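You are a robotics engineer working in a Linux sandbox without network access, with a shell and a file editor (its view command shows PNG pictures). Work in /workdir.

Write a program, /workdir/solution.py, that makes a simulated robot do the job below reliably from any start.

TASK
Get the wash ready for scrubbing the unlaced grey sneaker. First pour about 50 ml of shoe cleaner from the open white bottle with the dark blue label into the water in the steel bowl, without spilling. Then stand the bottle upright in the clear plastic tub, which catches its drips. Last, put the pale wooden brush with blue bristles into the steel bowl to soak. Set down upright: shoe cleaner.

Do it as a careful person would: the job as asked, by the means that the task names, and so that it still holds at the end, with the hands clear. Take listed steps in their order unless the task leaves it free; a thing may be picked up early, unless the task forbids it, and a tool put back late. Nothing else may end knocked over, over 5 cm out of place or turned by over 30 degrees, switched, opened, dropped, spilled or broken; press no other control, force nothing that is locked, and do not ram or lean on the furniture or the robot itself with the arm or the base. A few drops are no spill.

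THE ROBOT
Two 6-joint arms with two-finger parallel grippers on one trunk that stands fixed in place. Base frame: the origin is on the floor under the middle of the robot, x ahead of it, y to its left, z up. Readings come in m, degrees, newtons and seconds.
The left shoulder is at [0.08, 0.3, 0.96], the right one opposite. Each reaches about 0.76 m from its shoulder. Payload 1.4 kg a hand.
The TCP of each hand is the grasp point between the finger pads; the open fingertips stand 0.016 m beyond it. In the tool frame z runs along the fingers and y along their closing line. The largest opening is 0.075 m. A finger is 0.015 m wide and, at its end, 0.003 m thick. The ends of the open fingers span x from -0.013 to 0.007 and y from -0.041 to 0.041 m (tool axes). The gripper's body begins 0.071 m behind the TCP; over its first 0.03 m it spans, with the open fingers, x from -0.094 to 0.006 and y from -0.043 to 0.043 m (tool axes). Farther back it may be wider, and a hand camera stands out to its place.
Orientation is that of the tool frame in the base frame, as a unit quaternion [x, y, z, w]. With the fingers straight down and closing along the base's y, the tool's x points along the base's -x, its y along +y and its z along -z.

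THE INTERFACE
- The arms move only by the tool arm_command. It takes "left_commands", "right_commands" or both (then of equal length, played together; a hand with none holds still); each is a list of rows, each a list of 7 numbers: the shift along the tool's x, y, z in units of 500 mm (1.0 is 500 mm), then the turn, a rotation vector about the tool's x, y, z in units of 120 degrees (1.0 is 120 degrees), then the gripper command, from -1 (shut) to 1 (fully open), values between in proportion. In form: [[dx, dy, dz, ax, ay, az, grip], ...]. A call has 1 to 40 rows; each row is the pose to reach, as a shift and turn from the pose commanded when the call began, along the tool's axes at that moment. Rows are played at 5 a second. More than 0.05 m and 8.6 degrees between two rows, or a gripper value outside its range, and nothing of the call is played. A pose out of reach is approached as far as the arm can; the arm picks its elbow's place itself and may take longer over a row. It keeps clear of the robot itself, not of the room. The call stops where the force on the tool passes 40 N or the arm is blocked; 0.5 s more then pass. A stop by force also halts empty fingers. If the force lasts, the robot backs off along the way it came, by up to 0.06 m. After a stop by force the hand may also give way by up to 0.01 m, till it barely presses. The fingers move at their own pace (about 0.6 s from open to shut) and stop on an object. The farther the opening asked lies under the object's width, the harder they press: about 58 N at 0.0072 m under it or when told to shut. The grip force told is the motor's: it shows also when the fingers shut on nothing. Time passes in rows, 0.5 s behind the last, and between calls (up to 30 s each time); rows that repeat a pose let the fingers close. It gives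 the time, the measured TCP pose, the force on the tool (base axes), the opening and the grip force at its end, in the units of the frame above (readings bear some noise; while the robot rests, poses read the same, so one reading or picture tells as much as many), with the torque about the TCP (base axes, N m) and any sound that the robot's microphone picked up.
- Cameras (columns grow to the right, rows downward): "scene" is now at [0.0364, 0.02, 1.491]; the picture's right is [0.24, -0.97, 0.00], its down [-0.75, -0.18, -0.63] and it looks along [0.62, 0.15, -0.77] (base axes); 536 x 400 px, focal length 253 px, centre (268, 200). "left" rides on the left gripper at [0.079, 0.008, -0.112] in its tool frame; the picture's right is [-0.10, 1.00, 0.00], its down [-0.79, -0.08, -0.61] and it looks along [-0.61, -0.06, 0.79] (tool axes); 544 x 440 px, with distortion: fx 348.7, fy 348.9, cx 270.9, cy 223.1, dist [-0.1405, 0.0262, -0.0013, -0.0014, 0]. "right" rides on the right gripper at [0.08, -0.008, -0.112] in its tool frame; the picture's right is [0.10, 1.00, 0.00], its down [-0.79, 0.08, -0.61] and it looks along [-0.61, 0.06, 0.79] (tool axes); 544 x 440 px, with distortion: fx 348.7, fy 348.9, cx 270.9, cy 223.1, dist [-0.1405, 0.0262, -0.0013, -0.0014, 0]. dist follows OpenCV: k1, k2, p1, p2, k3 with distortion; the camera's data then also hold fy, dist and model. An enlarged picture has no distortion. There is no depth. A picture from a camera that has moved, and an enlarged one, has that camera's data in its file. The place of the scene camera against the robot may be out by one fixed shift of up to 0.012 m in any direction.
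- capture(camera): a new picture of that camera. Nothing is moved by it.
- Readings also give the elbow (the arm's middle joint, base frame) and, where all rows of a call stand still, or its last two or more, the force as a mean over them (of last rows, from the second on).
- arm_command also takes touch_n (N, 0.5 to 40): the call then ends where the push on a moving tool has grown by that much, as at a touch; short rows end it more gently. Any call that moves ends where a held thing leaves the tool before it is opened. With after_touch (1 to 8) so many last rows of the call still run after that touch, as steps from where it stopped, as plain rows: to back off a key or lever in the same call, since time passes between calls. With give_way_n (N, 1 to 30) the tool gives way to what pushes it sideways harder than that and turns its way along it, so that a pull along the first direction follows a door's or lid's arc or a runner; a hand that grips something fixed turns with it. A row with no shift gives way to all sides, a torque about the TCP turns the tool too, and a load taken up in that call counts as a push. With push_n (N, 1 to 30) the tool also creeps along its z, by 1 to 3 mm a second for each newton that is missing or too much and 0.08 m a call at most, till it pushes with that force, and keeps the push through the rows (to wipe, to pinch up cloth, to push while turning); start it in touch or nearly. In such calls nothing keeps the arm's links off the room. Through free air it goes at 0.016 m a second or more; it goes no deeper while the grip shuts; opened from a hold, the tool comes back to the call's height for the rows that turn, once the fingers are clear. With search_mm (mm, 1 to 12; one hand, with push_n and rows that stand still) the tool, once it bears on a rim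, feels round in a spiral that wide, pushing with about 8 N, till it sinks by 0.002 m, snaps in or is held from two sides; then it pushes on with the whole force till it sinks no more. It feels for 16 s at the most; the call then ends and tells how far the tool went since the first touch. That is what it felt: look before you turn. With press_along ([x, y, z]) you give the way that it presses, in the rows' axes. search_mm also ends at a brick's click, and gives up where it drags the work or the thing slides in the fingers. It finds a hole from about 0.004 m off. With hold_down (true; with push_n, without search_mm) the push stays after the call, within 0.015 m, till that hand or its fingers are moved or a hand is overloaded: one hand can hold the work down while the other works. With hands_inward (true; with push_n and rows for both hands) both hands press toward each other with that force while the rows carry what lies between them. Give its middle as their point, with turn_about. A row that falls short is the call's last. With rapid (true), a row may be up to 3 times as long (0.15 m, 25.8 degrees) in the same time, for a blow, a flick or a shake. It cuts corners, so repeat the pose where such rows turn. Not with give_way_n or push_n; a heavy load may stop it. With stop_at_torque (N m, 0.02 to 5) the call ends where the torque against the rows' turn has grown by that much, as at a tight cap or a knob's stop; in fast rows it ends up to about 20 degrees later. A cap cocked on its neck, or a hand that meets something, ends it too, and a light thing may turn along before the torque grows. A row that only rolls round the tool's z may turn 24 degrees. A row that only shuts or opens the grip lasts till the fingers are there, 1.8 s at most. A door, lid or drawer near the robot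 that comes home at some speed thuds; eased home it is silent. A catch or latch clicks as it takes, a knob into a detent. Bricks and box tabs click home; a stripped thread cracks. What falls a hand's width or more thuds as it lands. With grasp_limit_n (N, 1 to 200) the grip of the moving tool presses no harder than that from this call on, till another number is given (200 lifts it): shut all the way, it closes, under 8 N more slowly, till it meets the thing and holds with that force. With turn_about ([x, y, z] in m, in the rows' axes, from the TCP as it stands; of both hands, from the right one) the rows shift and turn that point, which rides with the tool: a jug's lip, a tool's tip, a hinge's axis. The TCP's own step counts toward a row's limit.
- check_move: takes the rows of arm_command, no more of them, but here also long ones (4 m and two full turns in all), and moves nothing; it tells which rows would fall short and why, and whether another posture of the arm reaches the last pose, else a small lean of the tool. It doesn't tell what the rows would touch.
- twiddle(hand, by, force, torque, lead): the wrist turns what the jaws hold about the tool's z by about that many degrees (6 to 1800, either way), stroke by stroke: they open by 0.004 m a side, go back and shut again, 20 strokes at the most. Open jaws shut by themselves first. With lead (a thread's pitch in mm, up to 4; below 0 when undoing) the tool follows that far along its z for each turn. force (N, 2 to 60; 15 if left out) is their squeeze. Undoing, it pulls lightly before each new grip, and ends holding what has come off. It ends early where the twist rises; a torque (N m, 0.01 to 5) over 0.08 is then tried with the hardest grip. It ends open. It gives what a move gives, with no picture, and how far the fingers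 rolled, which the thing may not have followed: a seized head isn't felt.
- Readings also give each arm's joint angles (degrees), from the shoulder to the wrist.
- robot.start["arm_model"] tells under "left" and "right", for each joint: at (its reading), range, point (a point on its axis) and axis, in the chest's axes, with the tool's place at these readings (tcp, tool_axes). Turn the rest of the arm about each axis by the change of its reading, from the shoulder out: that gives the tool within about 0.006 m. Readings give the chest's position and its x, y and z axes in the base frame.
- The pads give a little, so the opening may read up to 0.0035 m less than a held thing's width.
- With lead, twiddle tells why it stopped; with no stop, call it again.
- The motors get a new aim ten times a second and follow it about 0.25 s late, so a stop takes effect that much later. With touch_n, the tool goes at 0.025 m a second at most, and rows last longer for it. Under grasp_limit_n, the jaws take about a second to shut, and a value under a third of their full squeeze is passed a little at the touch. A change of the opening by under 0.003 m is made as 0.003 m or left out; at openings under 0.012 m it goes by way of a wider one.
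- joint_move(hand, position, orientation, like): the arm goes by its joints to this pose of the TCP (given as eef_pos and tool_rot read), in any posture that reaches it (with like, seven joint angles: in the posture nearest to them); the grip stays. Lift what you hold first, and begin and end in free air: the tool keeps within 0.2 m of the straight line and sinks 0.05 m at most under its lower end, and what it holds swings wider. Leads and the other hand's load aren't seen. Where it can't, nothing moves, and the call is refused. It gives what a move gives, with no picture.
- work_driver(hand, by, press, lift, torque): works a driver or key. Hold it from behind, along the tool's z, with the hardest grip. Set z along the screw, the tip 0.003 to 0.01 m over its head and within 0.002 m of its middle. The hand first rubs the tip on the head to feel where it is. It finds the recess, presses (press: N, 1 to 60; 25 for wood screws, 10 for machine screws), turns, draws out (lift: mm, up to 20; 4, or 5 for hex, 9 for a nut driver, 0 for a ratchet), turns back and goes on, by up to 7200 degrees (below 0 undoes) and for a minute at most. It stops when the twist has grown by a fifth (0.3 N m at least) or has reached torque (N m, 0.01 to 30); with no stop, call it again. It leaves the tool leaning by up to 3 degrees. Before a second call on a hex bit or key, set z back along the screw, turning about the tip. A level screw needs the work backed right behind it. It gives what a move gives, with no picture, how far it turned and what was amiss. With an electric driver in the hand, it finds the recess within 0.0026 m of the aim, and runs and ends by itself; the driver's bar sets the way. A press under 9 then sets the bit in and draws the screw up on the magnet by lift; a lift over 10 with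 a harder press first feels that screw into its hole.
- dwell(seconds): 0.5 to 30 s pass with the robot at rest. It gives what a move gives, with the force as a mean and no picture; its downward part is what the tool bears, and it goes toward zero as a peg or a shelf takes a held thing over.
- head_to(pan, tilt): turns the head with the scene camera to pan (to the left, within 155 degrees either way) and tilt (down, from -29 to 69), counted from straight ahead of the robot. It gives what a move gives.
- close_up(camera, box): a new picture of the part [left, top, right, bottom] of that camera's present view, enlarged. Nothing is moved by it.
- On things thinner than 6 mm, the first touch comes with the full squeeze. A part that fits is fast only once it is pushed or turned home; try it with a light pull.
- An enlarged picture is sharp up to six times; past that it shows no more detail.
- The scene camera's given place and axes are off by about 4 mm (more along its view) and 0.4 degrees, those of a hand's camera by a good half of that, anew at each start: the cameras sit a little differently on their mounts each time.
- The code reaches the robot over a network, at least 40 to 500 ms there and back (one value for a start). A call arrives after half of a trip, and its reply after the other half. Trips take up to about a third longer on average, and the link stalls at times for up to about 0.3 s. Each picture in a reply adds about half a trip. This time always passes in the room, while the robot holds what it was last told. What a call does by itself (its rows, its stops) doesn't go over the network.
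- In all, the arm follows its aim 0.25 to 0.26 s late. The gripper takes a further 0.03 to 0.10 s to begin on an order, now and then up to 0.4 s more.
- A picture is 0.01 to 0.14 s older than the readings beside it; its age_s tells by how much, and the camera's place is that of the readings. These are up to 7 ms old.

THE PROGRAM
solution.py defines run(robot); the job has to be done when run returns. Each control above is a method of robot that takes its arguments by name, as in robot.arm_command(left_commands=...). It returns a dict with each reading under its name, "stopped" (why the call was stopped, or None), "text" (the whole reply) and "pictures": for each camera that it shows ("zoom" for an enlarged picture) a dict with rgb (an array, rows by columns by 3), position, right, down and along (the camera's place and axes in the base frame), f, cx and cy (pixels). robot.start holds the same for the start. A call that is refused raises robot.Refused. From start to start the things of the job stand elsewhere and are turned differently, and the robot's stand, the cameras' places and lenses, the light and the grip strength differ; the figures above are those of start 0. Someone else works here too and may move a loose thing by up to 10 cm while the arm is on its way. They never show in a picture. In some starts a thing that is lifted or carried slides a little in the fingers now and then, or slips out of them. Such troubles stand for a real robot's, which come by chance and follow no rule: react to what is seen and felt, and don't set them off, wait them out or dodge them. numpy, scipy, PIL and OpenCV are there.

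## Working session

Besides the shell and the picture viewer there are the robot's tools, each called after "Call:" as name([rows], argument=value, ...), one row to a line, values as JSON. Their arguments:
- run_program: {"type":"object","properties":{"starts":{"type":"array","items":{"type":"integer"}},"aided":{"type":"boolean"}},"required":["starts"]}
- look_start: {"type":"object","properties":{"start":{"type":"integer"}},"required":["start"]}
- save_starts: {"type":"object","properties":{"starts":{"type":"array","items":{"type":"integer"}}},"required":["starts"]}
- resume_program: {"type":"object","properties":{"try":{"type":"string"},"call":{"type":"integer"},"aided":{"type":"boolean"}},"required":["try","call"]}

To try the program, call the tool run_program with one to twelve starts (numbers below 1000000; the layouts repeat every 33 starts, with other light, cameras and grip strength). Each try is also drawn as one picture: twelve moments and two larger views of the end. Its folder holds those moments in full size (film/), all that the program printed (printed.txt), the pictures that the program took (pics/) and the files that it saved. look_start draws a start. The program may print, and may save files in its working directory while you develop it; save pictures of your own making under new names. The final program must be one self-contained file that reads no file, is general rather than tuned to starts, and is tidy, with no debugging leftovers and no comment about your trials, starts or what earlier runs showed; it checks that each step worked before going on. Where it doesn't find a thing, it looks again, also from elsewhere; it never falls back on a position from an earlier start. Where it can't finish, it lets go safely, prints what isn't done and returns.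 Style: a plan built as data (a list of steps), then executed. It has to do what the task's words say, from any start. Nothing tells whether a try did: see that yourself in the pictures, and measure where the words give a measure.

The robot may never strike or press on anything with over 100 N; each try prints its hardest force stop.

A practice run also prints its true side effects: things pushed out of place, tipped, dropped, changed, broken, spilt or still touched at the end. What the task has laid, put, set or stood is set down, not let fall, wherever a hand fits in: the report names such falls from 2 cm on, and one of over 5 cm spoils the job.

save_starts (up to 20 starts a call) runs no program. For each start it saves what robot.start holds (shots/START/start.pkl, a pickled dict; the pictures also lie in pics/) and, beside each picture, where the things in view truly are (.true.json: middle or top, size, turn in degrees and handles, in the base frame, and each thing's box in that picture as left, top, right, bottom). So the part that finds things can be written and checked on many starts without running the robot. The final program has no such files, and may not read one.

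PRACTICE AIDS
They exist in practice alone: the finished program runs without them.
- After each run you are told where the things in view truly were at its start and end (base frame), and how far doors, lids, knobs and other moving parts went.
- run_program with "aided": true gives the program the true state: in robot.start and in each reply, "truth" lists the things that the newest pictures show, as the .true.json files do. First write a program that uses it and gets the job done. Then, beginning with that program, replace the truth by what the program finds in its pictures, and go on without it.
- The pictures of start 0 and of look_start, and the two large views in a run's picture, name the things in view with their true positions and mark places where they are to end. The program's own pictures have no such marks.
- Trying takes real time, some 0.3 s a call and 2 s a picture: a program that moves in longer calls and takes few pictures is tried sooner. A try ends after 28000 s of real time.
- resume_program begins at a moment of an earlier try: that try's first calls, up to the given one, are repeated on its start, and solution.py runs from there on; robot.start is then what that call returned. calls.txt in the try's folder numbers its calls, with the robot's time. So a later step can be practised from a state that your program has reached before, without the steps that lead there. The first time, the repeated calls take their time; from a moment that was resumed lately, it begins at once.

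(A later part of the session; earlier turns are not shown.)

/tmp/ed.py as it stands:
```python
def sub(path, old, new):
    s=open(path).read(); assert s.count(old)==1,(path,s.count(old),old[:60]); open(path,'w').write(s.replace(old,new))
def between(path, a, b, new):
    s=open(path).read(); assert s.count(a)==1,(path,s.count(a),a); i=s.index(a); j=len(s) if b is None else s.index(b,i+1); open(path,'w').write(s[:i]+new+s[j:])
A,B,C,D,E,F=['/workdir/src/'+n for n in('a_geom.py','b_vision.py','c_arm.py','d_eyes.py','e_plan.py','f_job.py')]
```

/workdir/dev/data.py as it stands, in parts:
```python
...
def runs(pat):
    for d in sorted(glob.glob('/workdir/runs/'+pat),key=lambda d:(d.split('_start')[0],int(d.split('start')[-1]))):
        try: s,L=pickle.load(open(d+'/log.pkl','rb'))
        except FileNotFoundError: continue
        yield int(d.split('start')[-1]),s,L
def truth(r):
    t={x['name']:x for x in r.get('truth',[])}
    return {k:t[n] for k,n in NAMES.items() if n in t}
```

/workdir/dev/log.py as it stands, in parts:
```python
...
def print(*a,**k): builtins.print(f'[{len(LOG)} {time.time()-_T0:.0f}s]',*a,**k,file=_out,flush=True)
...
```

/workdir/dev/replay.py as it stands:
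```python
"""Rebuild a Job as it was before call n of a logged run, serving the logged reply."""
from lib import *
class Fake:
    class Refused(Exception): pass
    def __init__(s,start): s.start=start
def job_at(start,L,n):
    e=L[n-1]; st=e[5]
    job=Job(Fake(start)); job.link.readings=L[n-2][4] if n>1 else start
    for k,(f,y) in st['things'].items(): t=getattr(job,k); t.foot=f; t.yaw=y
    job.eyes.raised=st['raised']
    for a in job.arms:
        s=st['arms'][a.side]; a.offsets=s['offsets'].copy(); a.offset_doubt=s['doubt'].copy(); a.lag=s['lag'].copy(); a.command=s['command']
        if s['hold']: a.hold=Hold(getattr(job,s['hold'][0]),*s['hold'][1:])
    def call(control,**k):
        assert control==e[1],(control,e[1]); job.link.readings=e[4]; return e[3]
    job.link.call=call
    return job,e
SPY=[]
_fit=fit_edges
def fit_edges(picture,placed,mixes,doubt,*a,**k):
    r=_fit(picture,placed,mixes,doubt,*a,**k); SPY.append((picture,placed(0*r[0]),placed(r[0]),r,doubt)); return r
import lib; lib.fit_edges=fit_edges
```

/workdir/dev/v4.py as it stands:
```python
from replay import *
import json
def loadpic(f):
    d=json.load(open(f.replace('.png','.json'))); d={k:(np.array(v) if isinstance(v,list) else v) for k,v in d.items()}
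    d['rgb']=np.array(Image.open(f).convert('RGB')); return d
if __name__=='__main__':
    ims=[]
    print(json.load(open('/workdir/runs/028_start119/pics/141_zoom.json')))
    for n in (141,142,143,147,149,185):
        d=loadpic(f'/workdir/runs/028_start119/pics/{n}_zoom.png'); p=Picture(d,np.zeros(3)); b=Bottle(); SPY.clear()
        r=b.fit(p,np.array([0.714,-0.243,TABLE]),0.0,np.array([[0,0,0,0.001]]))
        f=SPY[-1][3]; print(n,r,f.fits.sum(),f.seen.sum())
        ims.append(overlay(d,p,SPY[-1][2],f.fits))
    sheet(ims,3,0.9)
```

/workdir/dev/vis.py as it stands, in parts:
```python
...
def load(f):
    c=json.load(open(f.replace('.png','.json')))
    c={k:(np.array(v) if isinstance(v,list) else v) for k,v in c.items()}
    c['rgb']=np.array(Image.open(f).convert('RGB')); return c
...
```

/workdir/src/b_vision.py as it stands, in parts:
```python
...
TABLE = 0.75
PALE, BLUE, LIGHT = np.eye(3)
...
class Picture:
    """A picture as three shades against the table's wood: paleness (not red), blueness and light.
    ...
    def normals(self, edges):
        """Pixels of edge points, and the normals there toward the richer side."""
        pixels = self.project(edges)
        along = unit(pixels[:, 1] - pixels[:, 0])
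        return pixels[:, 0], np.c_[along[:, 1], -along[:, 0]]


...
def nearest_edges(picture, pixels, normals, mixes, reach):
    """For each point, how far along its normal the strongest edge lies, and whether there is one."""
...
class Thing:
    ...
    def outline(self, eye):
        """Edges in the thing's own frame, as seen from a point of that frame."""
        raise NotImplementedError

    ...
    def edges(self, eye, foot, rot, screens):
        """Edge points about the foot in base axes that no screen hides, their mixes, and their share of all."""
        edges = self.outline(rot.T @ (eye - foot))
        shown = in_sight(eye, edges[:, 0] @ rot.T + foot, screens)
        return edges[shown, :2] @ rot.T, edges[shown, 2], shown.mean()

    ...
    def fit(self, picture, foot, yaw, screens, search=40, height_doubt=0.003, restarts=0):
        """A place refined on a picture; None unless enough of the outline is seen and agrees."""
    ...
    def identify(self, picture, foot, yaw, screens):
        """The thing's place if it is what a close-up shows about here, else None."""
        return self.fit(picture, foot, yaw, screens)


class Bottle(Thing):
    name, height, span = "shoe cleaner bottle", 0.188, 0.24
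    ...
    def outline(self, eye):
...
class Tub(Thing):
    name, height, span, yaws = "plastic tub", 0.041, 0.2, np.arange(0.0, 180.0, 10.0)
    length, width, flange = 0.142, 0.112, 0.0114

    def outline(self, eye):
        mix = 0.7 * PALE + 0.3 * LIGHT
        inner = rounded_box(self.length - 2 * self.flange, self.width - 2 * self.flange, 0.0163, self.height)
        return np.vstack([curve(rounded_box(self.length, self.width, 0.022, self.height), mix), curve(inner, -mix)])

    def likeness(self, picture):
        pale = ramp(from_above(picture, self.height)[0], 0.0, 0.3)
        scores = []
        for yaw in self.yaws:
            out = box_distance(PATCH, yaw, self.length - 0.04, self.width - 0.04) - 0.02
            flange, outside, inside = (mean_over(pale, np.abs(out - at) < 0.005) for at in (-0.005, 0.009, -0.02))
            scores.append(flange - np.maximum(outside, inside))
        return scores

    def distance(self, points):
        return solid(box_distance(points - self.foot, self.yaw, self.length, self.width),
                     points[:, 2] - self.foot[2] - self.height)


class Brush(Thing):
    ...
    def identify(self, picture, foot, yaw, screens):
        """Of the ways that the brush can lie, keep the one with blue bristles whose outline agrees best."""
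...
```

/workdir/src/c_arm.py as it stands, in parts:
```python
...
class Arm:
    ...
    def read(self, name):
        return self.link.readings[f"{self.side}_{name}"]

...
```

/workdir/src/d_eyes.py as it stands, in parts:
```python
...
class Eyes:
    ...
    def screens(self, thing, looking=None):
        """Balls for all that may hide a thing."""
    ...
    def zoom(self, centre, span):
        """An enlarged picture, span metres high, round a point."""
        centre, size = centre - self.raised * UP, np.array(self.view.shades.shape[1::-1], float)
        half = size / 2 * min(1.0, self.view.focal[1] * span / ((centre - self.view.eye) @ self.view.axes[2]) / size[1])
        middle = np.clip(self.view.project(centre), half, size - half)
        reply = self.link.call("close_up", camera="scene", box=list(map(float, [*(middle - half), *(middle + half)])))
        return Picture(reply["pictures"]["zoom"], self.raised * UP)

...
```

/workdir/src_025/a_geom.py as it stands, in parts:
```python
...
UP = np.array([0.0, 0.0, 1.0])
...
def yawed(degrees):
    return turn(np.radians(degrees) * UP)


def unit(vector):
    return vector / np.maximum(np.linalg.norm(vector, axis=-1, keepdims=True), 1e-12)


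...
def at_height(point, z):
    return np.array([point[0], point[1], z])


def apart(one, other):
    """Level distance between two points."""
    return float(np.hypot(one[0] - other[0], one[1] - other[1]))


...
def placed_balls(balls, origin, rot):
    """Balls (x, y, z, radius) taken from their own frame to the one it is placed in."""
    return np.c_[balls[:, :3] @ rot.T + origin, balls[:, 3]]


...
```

View /workdir/pics/a.png

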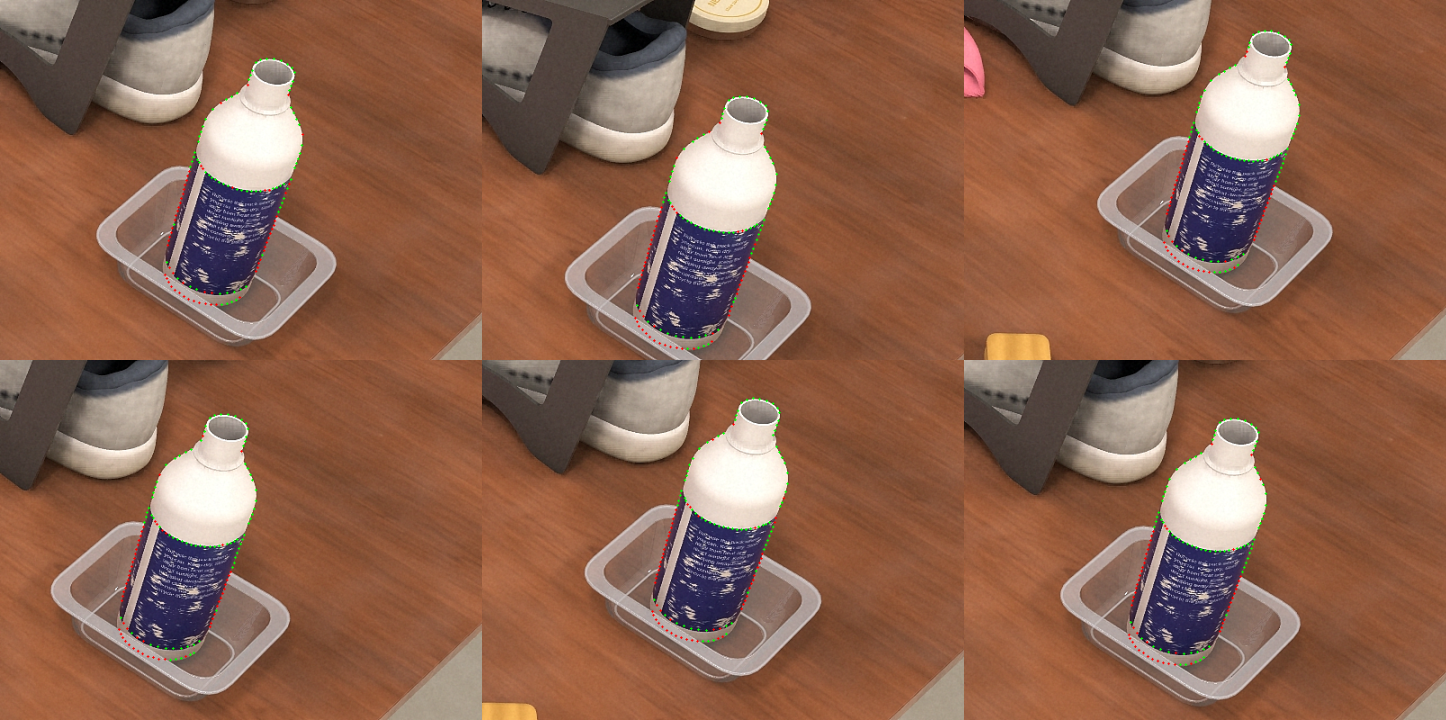

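```bash
cd /workdir/dev && cat > v5.py <<'E'
from v4 import *
import sys,glob
def share(p,b,foot,sc):
    SPY.clear(); b.crisp=0.0; r=b.fit(p,foot,0.0,sc)
    if not SPY: return None
    f=SPY[-1][3]; return f.fits.sum()/max(1,f.seen.sum()),f.fits.sum(),r
def centre(p,h):
    s=np.array(p.shades.shape[1::-1])/2; ray=np.r_[(s-p.centre)/p.focal,1]@p.axes
    return at_height(p.eye+ray*(TABLE+h-p.eye[2])/ray[2],TABLE)
none=np.array([[0,0,0,0.001]]); true_tub=[];true_tab=[];false=[]
for name,s,L in runs(sys.argv[1]):
    last=None;k=0
    for i,e in enumerate(L):
        if e[1]!='close_up' or e[3]['pictures']['zoom']['f']<800: continue
        T=truth(e[3]); job,_=job_at(s,L,i+1); p=Picture(e[3]['pictures']['zoom'],job.eyes.raised*UP); c=centre(p,0.094)
        held=any(a.hold for a in job.arms)
        if 'bottle' in T and apart(c,T['bottle']['centre'])<0.035 and not held:
            r=share(p,job.bottle,c,job.eyes.screens(job.bottle))
            if r: (true_tub if T['bottle']['centre'][2]>0.846 else true_tab).append((round(r[0],2),name))
        elif not held and ('bottle' not in T or apart(c,T['bottle']['centre'])>0.09):
            for d in ([0,0,0],[0.03,0.02,0],[-0.03,-0.02,0]):
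                r=share(p,job.bottle,c+d,none)
                if r and (r[2] is None or 'bottle' not in T or apart(r[2].foot,T['bottle']['centre'])>0.03): false.append((round(r[0],2),name,e[0]))
print('tub',sorted(true_tub)); print('table',sorted(true_tab)[:15]); print('false',len(false),sorted(false)[::-1][:12])
if sys.argv[1]=='025_*':
    out=[]
    for f in sorted(glob.glob('/workdir/runs/028_start119/pics/1[4-8]*zoom.png')):
        d=loadpic(f)
        if d['f']<800: continue
        p=Picture(d,np.zeros(3)); c=centre(p,0.094); r=share(p,Bottle(),c,none); out.append((f[-12:-9],round(apart(c,[0.702,-0.244]),2),r and round(r[0],2)))
    print(out)
E
(python3 v5.py '025_*' > /tmp/a.txt 2>&1 & python3 v5.py '021_*' > /tmp/b.txt 2>&1; wait); cat /tmp/a.txt /tmp/b.txt | sed 's/np.float64//g'
```

```text
tub [((0.17), 28), ((0.48), 16), ((0.51), 25), ((0.51), 25), ((0.54), 25), ((0.54), 25), ((0.57), 16), ((0.59), 29), ((0.61), 23), ((0.61), 24), ((0.62), 21), ((0.63), 26), ((0.65), 19), ((0.66), 28), ((0.68), 3), ((0.68), 30), ((0.68), 32), ((0.83), 28)]
table [((0.68), 25), ((0.69), 25), ((0.71), 26), ((0.74), 26), ((0.75), 26), ((0.75), 26), ((0.79), 3), ((0.8), 21), ((0.8), 24), ((0.8), 28), ((0.82), 30), ((0.84), 28), ((0.85), 19), ((0.85), 24), ((0.85), 28)]
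false 570 [((0.23), 23, 121), ((0.23), 23, 121), ((0.23), 21, 154), ((0.22), 28, 211), ((0.22), 23, 123), ((0.22), 21, 152), ((0.22), 16, 119), ((0.21), 30, 169), ((0.21), 28, 171), ((0.21), 25, 169), ((0.21), 25, 167), ((0.21), 23, 141)]
[('141', 0.01, (0.54)), ('142', 0.05, (0.4)), ('143', 0.03, (0.56)), ('147', 0.03, (0.26)), ('148', 0.07, (0.12)), ('149', 0.02, (0.59)), ('154', 0.1, (0.1)), ('155', 0.06, (0.18)), ('156', 0.02, (0.56)), ('161', 0.14, (0.07)), ('162', 0.1, (0.18)), ('163', 0.06, (0.4)), ('167', 0.06, (0.35)), ('168', 0.09, (0.24)), ('169', 0.02, (0.57)), ('174', 0.09, (0.12)), ('175', 0.05, (0.4)), ('176', 0.13, (0.17)), ('181', 0.71, (0.01)), ('182', 0.66, (0.14)), ('183', 0.69, (0.1)), ('185', 0.01, (0.53)), ('186', 0.05, (0.38)), ('187', 0.03, (0.57))]
tub [((0.29), 11), ((0.5), 10), ((0.51), 10), ((0.51), 11), ((0.55), 13), ((0.56), 11), ((0.57), 10), ((0.59), 10), ((0.59), 22), ((0.6), 15), ((0.62), 3), ((0.62), 17), ((0.62), 18), ((0.62), 26), ((0.63), 6), ((0.65), 2), ((0.67), 31)]
table [((0.65), 17), ((0.69), 17), ((0.7), 26), ((0.71), 17), ((0.73), 31), ((0.74), 11), ((0.75), 26), ((0.77), 18), ((0.79), 13), ((0.79), 31), ((0.8), 2), ((0.8), 10), ((0.81), 3), ((0.82), 6), ((0.82), 15)]
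false 552 [((0.29), 31, 135), ((0.29), 10, 127), ((0.26), 10, 127), ((0.24), 31, 39), ((0.23), 3, 119), ((0.22), 31, 135), ((0.22), 31, 40), ((0.22), 10, 127), ((0.21), 31, 164), ((0.21), 31, 141), ((0.21), 31, 140), ((0.21), 31, 135)]
```

```bash
cd /workdir/dev && cat > v6.py <<'E'
from v4 import *
import sys
def centre(p,h):
    s=np.array(p.shades.shape[1::-1])/2; ray=np.r_[(s-p.centre)/p.focal,1]@p.axes
    return at_height(p.eye+ray*(TABLE+h-p.eye[2])/ray[2],TABLE)
D=[]
for pat in ('025_*','021_*'):
  for name,s,L in runs(pat):
    got=set()
    for i,e in enumerate(L):
        if e[1]!='close_up' or e[3]['pictures']['zoom']['f']<800: continue
        T=truth(e[3]); job,_=job_at(s,L,i+1); p=Picture(e[3]['pictures']['zoom'],job.eyes.raised*UP); c=centre(p,0.094)
        if 'bottle' in T and apart(c,T['bottle']['centre'])<0.035 and not any(a.hold for a in job.arms):
            D.append(dict(name=name,data=e[3]['pictures']['zoom'],raised=job.eyes.raised,c=c,true=T['bottle']['centre'],tub=T['bottle']['centre'][2]>0.846,sc=job.eyes.screens(job.bottle),
                     tubfoot=job.tub.foot,tubyaw=job.tub.yaw))
pickle.dump(D,open('/tmp/bottles.pkl','wb')); print(len(D))
E
python3 v6.py; cat > v7.py <<'E'
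from v4 import *
D=pickle.load(open('/tmp/bottles.pkl','rb'))
for tub in (False,True):
    O=[];Fo=[];Z=[]
    for d in D:
        if d['tub']!=tub: continue
        p=Picture(d['data'],d['raised']*UP); b=Bottle(); b.crisp=0.8; r=b.fit(p,d['c'],0.0,d['sc'])
        if not r: continue
        ed=b.outline(p.eye-r.foot); px,n=p.normals(ed[:,:2]+r.foot); off,found=nearest_edges(p,px,n,ed[:,2],5)
        if len(off)!=136: continue
        O.append(np.where(found,off,np.nan)); Z.append(r.foot[2]-TABLE)
    O=np.array(O); print('tub',tub,len(O),'z',np.round(np.percentile(Z,[10,50,90])*1e3,1))
    for k,(a,b) in dict(labeltop=(0,24),labelbot=(24,38),foot=(38,56),mouth=(56,64),f1low=(64,75),f1up=(75,86),w1=(86,96),n1=(96,100),f2low=(100,111),f2up=(111,122),w2=(122,132),n2=(132,136)).items():
        o=O[:,a:b]; print(f'  {k:9} found {np.isfinite(o).mean():.2f} median {np.nanmedian(o):5.2f} q {np.nanpercentile(o,[15,85]).round(1)} fit {(np.abs(o)<1.5).mean():.2f}')
E
python3 v7.py
```

```text
89
tub False 46 z [0.5 2.3 3.5]
  labeltop  found 0.94 median  0.19 q [-0.2  0.5] fit 0.91
  labelbot  found 0.82 median  0.12 q [-0.3  0.7] fit 0.75
  foot      found 0.92 median -0.89 q [-1.4 -0.3] fit 0.81
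  mouth     found 0.95 median  0.07 q [-0.4  0.4] fit 0.95
  f1low     found 0.91 median  0.12 q [-0.4  0.6] fit 0.90
  f1up      found 0.92 median  0.11 q [-0.3  0.6] fit 0.91
  w1        found 0.95 median -0.06 q [-0.6  0.4] fit 0.92
  n1        found 0.85 median -0.92 q [-1.9  0. ] fit 0.61
  f2low     found 0.93 median  0.08 q [-0.5  0.8] fit 0.91
  f2up      found 0.93 median -0.00 q [-0.4  0.4] fit 0.93
  w2        found 0.96 median -0.03 q [-0.5  0.5] fit 0.95
  n2        found 0.90 median  0.45 q [-0.5  1.5] fit 0.76
tub True 33 z [1.6 3.6 5.1]
  labeltop  found 0.89 median -0.05 q [-0.4  0.3] fit 0.86
  labelbot  found 0.75 median -0.57 q [-1.4  0.8] fit 0.56
  foot      found 0.53 median -1.08 q [-2.  -0.2] fit 0.36
  mouth     found 0.97 median -0.39 q [-0.8 -0. ] fit 0.93
  f1low     found 0.58 median  1.52 q [0.5 2.6] fit 0.29
  f1up      found 0.70 median  0.09 q [-0.4  1.6] fit 0.57
  w1        found 0.96 median -0.24 q [-0.7  0.2] fit 0.95
  n1        found 0.86 median -0.62 q [-2.  -0.2] fit 0.66
  f2low     found 0.64 median -1.62 q [-2.6 -0.6] fit 0.27
  f2up      found 0.61 median -0.72 q [-2.2  0.1] fit 0.42
  w2        found 0.93 median  0.36 q [-0.1  0.9] fit 0.90
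  n2        found 0.87 median  0.79 q [0.1 1.4] fit 0.75
```

```bash
cd /workdir/dev && cat > v8.py <<'E'
from v4 import *
D=pickle.load(open('/tmp/bottles.pkl','rb'))
for n in (141,143,149,156,169,185,187):
    D.append(dict(name=119,data=loadpic(f'/workdir/runs/028_start119/pics/{n}_zoom.png'),raised=0.0,c=np.array([0.708,-0.244,TABLE]),true=None,tub=True,sc=np.array([[0,0,0,0.001]])))
P=[Picture(d['data'],d['raised']*UP) for d in D]
old=Bottle.outline; ref={}
for tag,mix in [('now',0.5*(PALE+BLUE)),('blue',0.6*BLUE),('blue-light',0.5*(BLUE-LIGHT)),('b-.2l',0.5*BLUE-0.2*LIGHT),('b-.1l+.2p',0.5*BLUE-0.1*LIGHT+0.2*PALE),('zero',0*BLUE)]:
    def outline(self,eye):
        e=old(self,eye)
        for s in (1,-1):
            m=np.abs(e[:,2]-s*0.5*(PALE+BLUE)).sum(1)<1e-9; e[m,2]=s*mix
        return e
    Bottle.outline=outline; S={True:[],False:[]}; dd=[]; W=[]
    for k,(d,p) in enumerate(zip(D,P)):
        b=Bottle(); b.crisp=0.0; SPY.clear(); r=b.fit(p,d['c'],0.0,d['sc'],restarts=5)
        if r:
            S[d['tub']].append(r.share); ref.setdefault(k,r.foot)
            if not d['tub']: dd.append(r.foot-ref[k])
            if k%3==0:
              for off in (0.05,-0.05):
                SPY.clear(); w=b.fit(p,r.foot+off*unit(at_height(r.foot-p.eye,0)),0.0,d['sc'])
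                if w and apart(w.foot,r.foot)>0.01: W.append(w.share)
    print(f'{tag:12}','tub',np.percentile(S[True],[0,10,50,90]).round(2),len(S[True]),'table',np.percentile(S[False],[0,10,50]).round(2),len(S[False]),'shift',(np.abs(dd).max(0)*1e3).round(1),'wrong',np.sort(W)[-4:].round(2),flush=True)
E
python3 v8.py
```

```text
now          tub [0.48 0.5  0.58 0.67] 42 table [0.65 0.72 0.82] 46 shift [0. 0. 0.] wrong [0.42 0.43 0.43 0.45]
blue         tub [0.45 0.55 0.69 0.76] 42 table [0.61 0.71 0.8 ] 46 shift [0.7 0.2 0.7] wrong [0.44 0.44 0.5  0.51]
blue-light   tub [0.51 0.57 0.68 0.78] 42 table [0.53 0.58 0.68] 46 shift [1.1 0.5 1.2] wrong [0.39 0.39 0.45 0.47]
b-.2l        tub [0.48 0.53 0.71 0.76] 42 table [0.56 0.63 0.72] 46 shift [1.2 0.4 1.5] wrong [0.4  0.42 0.46 0.48]
b-.1l+.2p    tub [0.47 0.56 0.67 0.75] 42 table [0.65 0.69 0.76] 46 shift [0.8 0.3 0.7] wrong [0.42 0.42 0.48 0.49]
zero         tub [0.52 0.62 0.69 0.77] 42 table [0.65 0.7  0.78] 46 shift [0.9 0.2 0.9] wrong [0.46 0.46 0.48 0.53]
```

```bash
cd /workdir && python3 - <<'E'
exec(open('/tmp/ed.py').read())
sub(B,'''    length, width, flange = 0.142, 0.112, 0.0114
''','''    length, width, flange = 0.142, 0.112, 0.0114
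    balls = np.array([*product(np.linspace(-0.05, 0.05, 5), np.linspace(-0.036, 0.036, 4), [0.026], [0.022])])
''')
sub(B,'''        return self.fit(picture, foot, yaw, screens)


class Bottle''','''        return self.fit(picture, foot, yaw, screens, restarts=5)


class Bottle''')
E
cd dev && cat > v9.py <<'E'
from v4 import *
D=pickle.load(open('/tmp/bottles.pkl','rb'))
for n in (141,143,149,156,169,185,187):
    D.append(dict(name=119,data=loadpic(f'/workdir/runs/028_start119/pics/{n}_zoom.png'),raised=0.0,c=np.array([0.708,-0.244,TABLE]),true=None,tub=True,sc=np.array([[0,0,0,0.001]]),tubfoot=np.array([0.697,-0.242,TABLE]),tubyaw=-131))
S={True:[],False:[]}; W=[]; dd=[]; SH=[]
for k,d in enumerate(D):
    p=Picture(d['data'],d['raised']*UP); sc=d['sc']
    if d['tubfoot'] is not None: sc=np.vstack([sc,placed_balls(Tub.balls,d['tubfoot'],yawed(d['tubyaw']))])
    b=Bottle(); b.crisp=0.0; SPY.clear(); r=b.identify(p,d['c'],0.0,sc)
    if not r: print('none',d['name'],d['tub']); continue
    S[d['tub']].append(r.share)
    if d['tub']:
        SH.append(b.edges(p.eye,r.foot,np.eye(3),sc)[2])
        r0=b.identify(p,d['c'],0.0,d['sc']); dd.append(r.foot-r0.foot)
    if k%2==0:
        for off in (0.05,-0.05):
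            SPY.clear(); w=b.identify(p,r.foot+off*unit(at_height(r.foot-p.eye,0)),0.0,sc)
            if w and apart(w.foot,r.foot)>0.01: W.append(w.share)
print('tub',np.sort(S[True]).round(2),'\ntable',np.percentile(S[False],[0,10,50]).round(2),len(S[False]),'shift',(np.abs(dd).max(0)*1e3).round(1),'wrong',np.sort(W)[-6:].round(2),'shown',np.percentile(SH,[0,50]))
E
python3 v9.py
```

```text
none 21 True
none 28 True
none 28 True
none 30 True
none 32 True
none 11 True
none 13 True
none 22 True
tub [0.49 0.55 0.57 0.58 0.62 0.62 0.62 0.63 0.64 0.64 0.65 0.65 0.65 0.66 0.66 0.67 0.68 0.69 0.7  0.7  0.7  0.7  0.71 0.71 0.72 0.72 0.73 0.74 0.74 0.75 0.76 0.76 0.76 0.76 0.77 0.77 0.77 0.78 0.79
 0.8  0.82 0.83] 
table [0.65 0.72 0.82] 46 shift [2.9 1.2 2.5] wrong [0.42 0.43 0.45 0.46 0.47 0.49] shown [0.382 0.676]
```

```bash
cd /workdir; ls; wc -l src/*.py; cat src/e_plan.py
```

```text
__pycache__
build.sh
dev
kin.py
mont.py
pics
runs
shots
solution.py
src
src_019
src_025
start0
   88 src/a_geom.py
  402 src/b_vision.py
  296 src/c_arm.py
  162 src/d_eyes.py
  239 src/e_plan.py
  363 src/f_job.py
 1550 total


# ---------------------------------------------------------------- choosing poses

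# point: the TCP from the thing's foot, in base axes; short: how far the TCP may end from the thing's middle
Grasp = namedtuple("Grasp", "arm point rot width short")
ROOMY, TIGHT = 0.02, 0.004             # gaps to other things: ample, and the least allowed
FIRST_ROLL, LAST_ROLL = 45.0, 112.0    # degrees of wrist roll between which the pour takes place


def choose(options, gap_of, least=TIGHT):
    """Of (cost, option) pairs the one with most room for its cost, or None; costs count as lost gap."""
    best, best_score = None, -np.inf
    for cost, option in sorted(options, key=lambda pair: pair[0]):
        if ROOMY - cost <= best_score:
            break
        gap = gap_of(option)
        if gap >= least and min(gap, ROOMY) - cost > best_score:
            best, best_score = option, min(gap, ROOMY) - cost
    return best


def choose_grasp(options, gap_of, thing):
    """As choose, but shunning the ways in which the hand has failed to come in to the thing."""
    def failures(grasp):
        return sum(failed.arm is grasp.arm and np.linalg.norm(turn_between(failed.rot, grasp.rot)) < 0.25
                   for failed in thing.failed_grasps)

    return choose([(cost + 0.004 * failures(grasp) ** 2, grasp) for cost, grasp in options], gap_of)


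def gap_along(arm, poses, things, hold=None):
    """The least gap on straight lines through poses; minus infinity if they are too far out or too close in."""
    path = arm.path_through(poses, step=0.015 if hold else 0.04)
    if path is None or (path @ ELBOW).max() > TIGHTEST_ELBOW - np.radians(12.0):
        return -np.inf
    return arm.clearance(path, things, hold)


def raised(arm, pose, by, spare=0.0):
    """A pose higher up, drawn in toward the arm's base as far as is needed for so much bend to spare at the elbow."""
    def drawn_in(distance):
        return pose[0] + by * UP - distance * heading(arm.bearing(pose[0])), pose[1]

    def reached(distance):
        joints = arm.solve(*drawn_in(distance))
        return joints is not None and joints @ ELBOW > STRAIGHTEST_ELBOW + np.radians(spare)

    short, enough = 0.0, 0.0 if reached(0.0) else 0.1
    while enough - short > 0.001:
        middle = (short + enough) / 2
        short, enough = (short, middle) if reached(middle) else (middle, enough)
    return drawn_in(enough)


def lifted(arm, pose, by):
    """A pose higher up, and not at full stretch, where the arm follows poorly."""
    return raised(arm, pose, by, spare=3.0)


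def way_out(arm, pose):
    """From a grasp, the poses that take the open fingers off the thing and then well clear of it."""
    near, far = ((pose[0] - back * pose[1][:, 2], pose[1]) for back in (0.07, 0.12))
    return [lifted(arm, near, 0.0), lifted(arm, far, 0.05)]


def grasp_pose(grasp, thing):
    """The pose of a grasp, or as near to it as the arm reaches."""
    return raised(grasp.arm, (thing.foot + grasp.point, grasp.rot), 0.0)


def hold_at(pose, thing, width):
    """How a thing lies in a hand that shuts on it at this pose: as it stands, but centred between the pads."""
    tcp, rot = pose
    yaw = azimuth(np.cross(rot[:, 1], UP))
    if len(thing.yaws) > 1:
        yaw += (thing.yaw - yaw + 90.0) % 180.0 - 90.0
    aside = (at_height(thing.foot, tcp[2]) - tcp) @ rot[:, 1]
    return Hold(thing, (thing.foot - tcp) @ rot - [0.0, aside, 0.0], rot.T @ yawed(yaw), width)


def grasp_gap(grasp, thing, others, fully=True):
    """Room for the open hand to come in to a grasp; unless it is to be reached fully, it may fall short."""
    if fully and grasp.arm.solve(thing.foot + grasp.point, grasp.rot) is None:
        return -np.inf
    pose = grasp_pose(grasp, thing)
    if apart(pose[0], thing.foot) > grasp.short:
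        return -np.inf
    return gap_along(grasp.arm, [pose, *way_out(grasp.arm, pose)], others)


def standing_pose(arm, hold, foot, swing, tip=0.0):
    """The hand's pose that has a held thing at a place, the fingers swung from the arm's bearing.

    The thing is upright, or tipped by some degrees toward the arm, which then reaches farther.
    """
    rot = yawed(arm.bearing(foot) + swing) @ turn([0.0, -np.radians(tip), 0.0]) @ hold.rot.T
    return foot + 0.03 * np.radians(tip) * UP - rot @ hold.foot, rot


def set_down_poses(arm, hold, foot, others, over, tips=(0,)):
    """Poses so high over a place and on it, for standing a held thing there and backing away; or None."""
    def gap(pose):
        if arm.solve(pose[0] + over * UP, pose[1]) is None:
            return -np.inf
        return min(gap_along(arm, [pose, raised(arm, pose, over)], others, hold),
                   gap_along(arm, [pose, *way_out(arm, pose)], others))

    pose = choose([(2e-4 * abs(swing) + 0.002 * tip, standing_pose(arm, hold, foot, swing, tip))
                   for swing, tip in product((0, -10, 10, -20, 20, -35, 35), tips)], gap)
    return pose and [raised(arm, pose, over), pose]


def tub_poses(arm, hold, tub, others):
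    """Poses over the tub and in it, for standing the held bottle there; or None."""
    others = [thing for thing in others if thing is not tub]
    return set_down_poses(arm, hold, tub.foot + 0.003 * UP, others, over=0.06, tips=(0, 2, 4, 6))


def body_grasp(arm, bottle, others):
    """A side grasp for pouring, low enough in pitch for the stream to miss the fingers; or None."""
    grips, options = [(22.0, 0.108, 0.0), (17.0, 0.114, 0.003), (12.0, 0.12, 0.007)], []
    for (pitch, height, cost), swing in product(grips, (0, -10, 10, -20, 20, -30, 30)):
        rot = tool_axes(arm.bearing(bottle.foot) + swing, pitch)
        options.append((cost + 2e-4 * abs(swing), Grasp(arm, height * UP, rot, 0.061, 0.01)))
    return choose_grasp(options, lambda grasp: grasp_gap(grasp, bottle, others), bottle)


def neck_grasp(arms, bottle, others, tub=None):
    """A grasp of the neck, which reaches farther and keeps the hand above the other things; or None.

    Given a tub, it is one from which that hand can stand the bottle there.
    """
    def gap(grasp):
        hold = hold_at(grasp_pose(grasp, bottle), bottle, grasp.width)
        suits = tub is None or tub_poses(grasp.arm, hold, tub, others)
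        return grasp_gap(grasp, bottle, others, fully=False) if suits else -np.inf

    options = []
    for arm, pitch, swing in product(arms, (28, 20, 16, 13, 11, 9, 7, 4, 0, -5), (0, -15, 15)):
        rot = tool_axes(arm.bearing(bottle.foot) + swing, pitch)
        grasp = Grasp(arm, 0.18 * UP + 0.004 * at_height(rot[:, 2], 0.0), rot, 0.025, 0.022)
        short = apart(grasp_pose(grasp, bottle)[0], bottle.foot + grasp.point)
        options.append((2e-4 * (28 - pitch + abs(swing)) + 0.8 * short + 60.0 * short ** 2, grasp))
    return choose_grasp(options, gap, bottle)


def brush_grasp(arms, brush, others, bowl=None):
    """A grasp across the brush's block; given a bowl, one from which that hand has room to lay it in. Or None."""
    def gap(grasp):
        room = grasp_gap(grasp, brush, others)
        if bowl is None or room < TIGHT:
            return room
        poses = soaking_poses(grasp.arm, hold_at(grasp_pose(grasp, brush), brush, grasp.width), bowl, others)
        room_in_bowl = gap_along(grasp.arm, poses, others) if poses else 0.0
        return min(room, room_in_bowl) if room_in_bowl > 3 * TIGHT else -np.inf

    options, point = [], (0.028 if brush.roll else 0.036) * UP
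    for arm, end, pitch, lean, skew in product(arms, (0, 180), range(90, 30, -10), (0, -10, 10, -20, 20), (0, -12, 12)):
        rot = tool_axes(brush.yaw + end + skew, pitch, lean)
        cost = 5e-5 * abs(pitch - 70) + 3e-4 * abs(lean) + 4e-4 * abs(skew)
        cost += 0.025 * apart(arm.base, (bowl or brush).foot)
        options.append((cost, Grasp(arm, point, rot, brush.width, 0.015)))
    return choose_grasp(options, gap, brush)


def in_the_open(arm, others, by):
    """A pose so much higher, and as far aside as the held thing needs to get out from under the others."""
    def gap(pose):
        halfway = raised(arm, ((tcp + pose[0]) / 2, rot), 0.0)
        return gap_along(arm, [halfway, pose, lifted(arm, pose, 0.08)], others, arm.hold)

    tcp, rot = arm.pose
    straight = lifted(arm, (tcp, rot), by)
    if gap(straight) > 0.01:
        return straight
    options = [(0.003 + 0.1 * aside, lifted(arm, (tcp + aside * heading(angle), rot), by))
               for aside, angle in product((0.015, 0.03, 0.045), range(0, 360, 30))]
    return choose([(0.0, straight)] + options, gap, least=-ROOMY) or straight


def carrying_poses(arm, goal, others):
    """The way for a held thing to a pose, no higher than the things in between need; or None."""
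    start = in_the_open(arm, others, 0.0)
    above_goal = start[0][2] - goal[0][2]
    options = [(0.08 * by, [start, lifted(arm, start, by), raised(arm, goal, max(0.0, above_goal + by)), goal])
               for by in (0.0, 0.02, 0.04, 0.065, 0.09, 0.12)]
    return choose(options, lambda poses: gap_along(arm, poses, others, arm.hold), least=0.0)


def free_places(bare, thing, others):
    """Places on bare table with room for a thing."""
    room = cv2.distanceTransform(cv2.medianBlur(np.uint8(bare), 3), cv2.DIST_L2, 5) * CELL
    reach = (np.linalg.norm(thing.balls[:, :2], axis=1) + thing.balls[:, 3]).max()
    places = GRID[::5, ::5][room[::5, ::5] > reach + 0.008]
    for other in others:
        places = places[other.distance(places + 0.7 * other.height * UP) > reach + 0.03]
    return places


def rolled(pose, degrees):
    """A pose after rolling the wrist alone, to the left."""
    rot = pose[1] @ yawed(-degrees)
    return pose[0] + pose[1] @ ROLL_AXIS - rot @ ROLL_AXIS, rot


def pouring_poses(arm, hold, bowl, others):
    """The way from upright beside the bowl to where rolling the wrist alone pours into it; or None."""
    def gap(poses):
        rolls = np.linspace(0.0, LAST_ROLL - FIRST_ROLL, 4)[1:]
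        return gap_along(arm, poses + [rolled(poses[-1], roll) for roll in rolls], others, hold)

    mouth = hold.foot + hold.thing.height * hold.rot[:, 2]
    options = []
    for swing, short, higher in product((0, -10, 10, -20, 20), (0.0, 0.015, 0.03), (0.0, 0.01, 0.022)):
        towards = arm.bearing(bowl.foot) + swing
        rot, left = tool_axes(towards, 0.0, -90.0), heading(towards + 90.0)
        aim = bowl.foot + (0.175 + higher) * UP - 0.018 * left - short * heading(towards)
        leaning = rolled((aim - rot @ mouth, rot), FIRST_ROLL - 90.0)
        upright = lifted(arm, standing_pose(arm, hold, at_height(aim - 0.11 * left, TABLE), 0.0), 0.11)
        cost = 2e-4 * abs(swing) + 0.3 * short + 0.6 * higher
        options.append((cost, [upright, lifted(arm, leaning, 0.025), leaning]))
    return choose(options, gap)


def soaking_poses(arm, hold, bowl, others):
    """Poses over the bowl and in it, with the held brush just afloat and as level as the reach allows; or None."""
    def gap(pose):
        return -np.inf if arm.solve(*pose) is None else gap_along(arm, [pose, raised(arm, pose, 0.1)], others)

    bearing, options = arm.bearing(bowl.foot), []
    for steeper, short, swing in product((0, 10, -10, 20, -20), (0.0, 0.008), (0, -25, 25)):
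        lie = yawed(bearing + swing) @ turn([0.0, np.radians(steeper), 0.0])
        middle = bowl.foot + (bowl.level + 0.008 + 0.03 * abs(lie[2, 0])) * UP - short * heading(bearing)
        foot = middle - hold.thing.height / 2 * lie[:, 2]
        rot = lie @ hold.rot.T
        options.append((1e-4 * abs(swing) + 3e-4 * abs(steeper) + 0.4 * short, (foot - rot @ hold.foot, rot)))
    pose = choose(options, gap)
    return pose and [raised(arm, pose, 0.1), pose]
```

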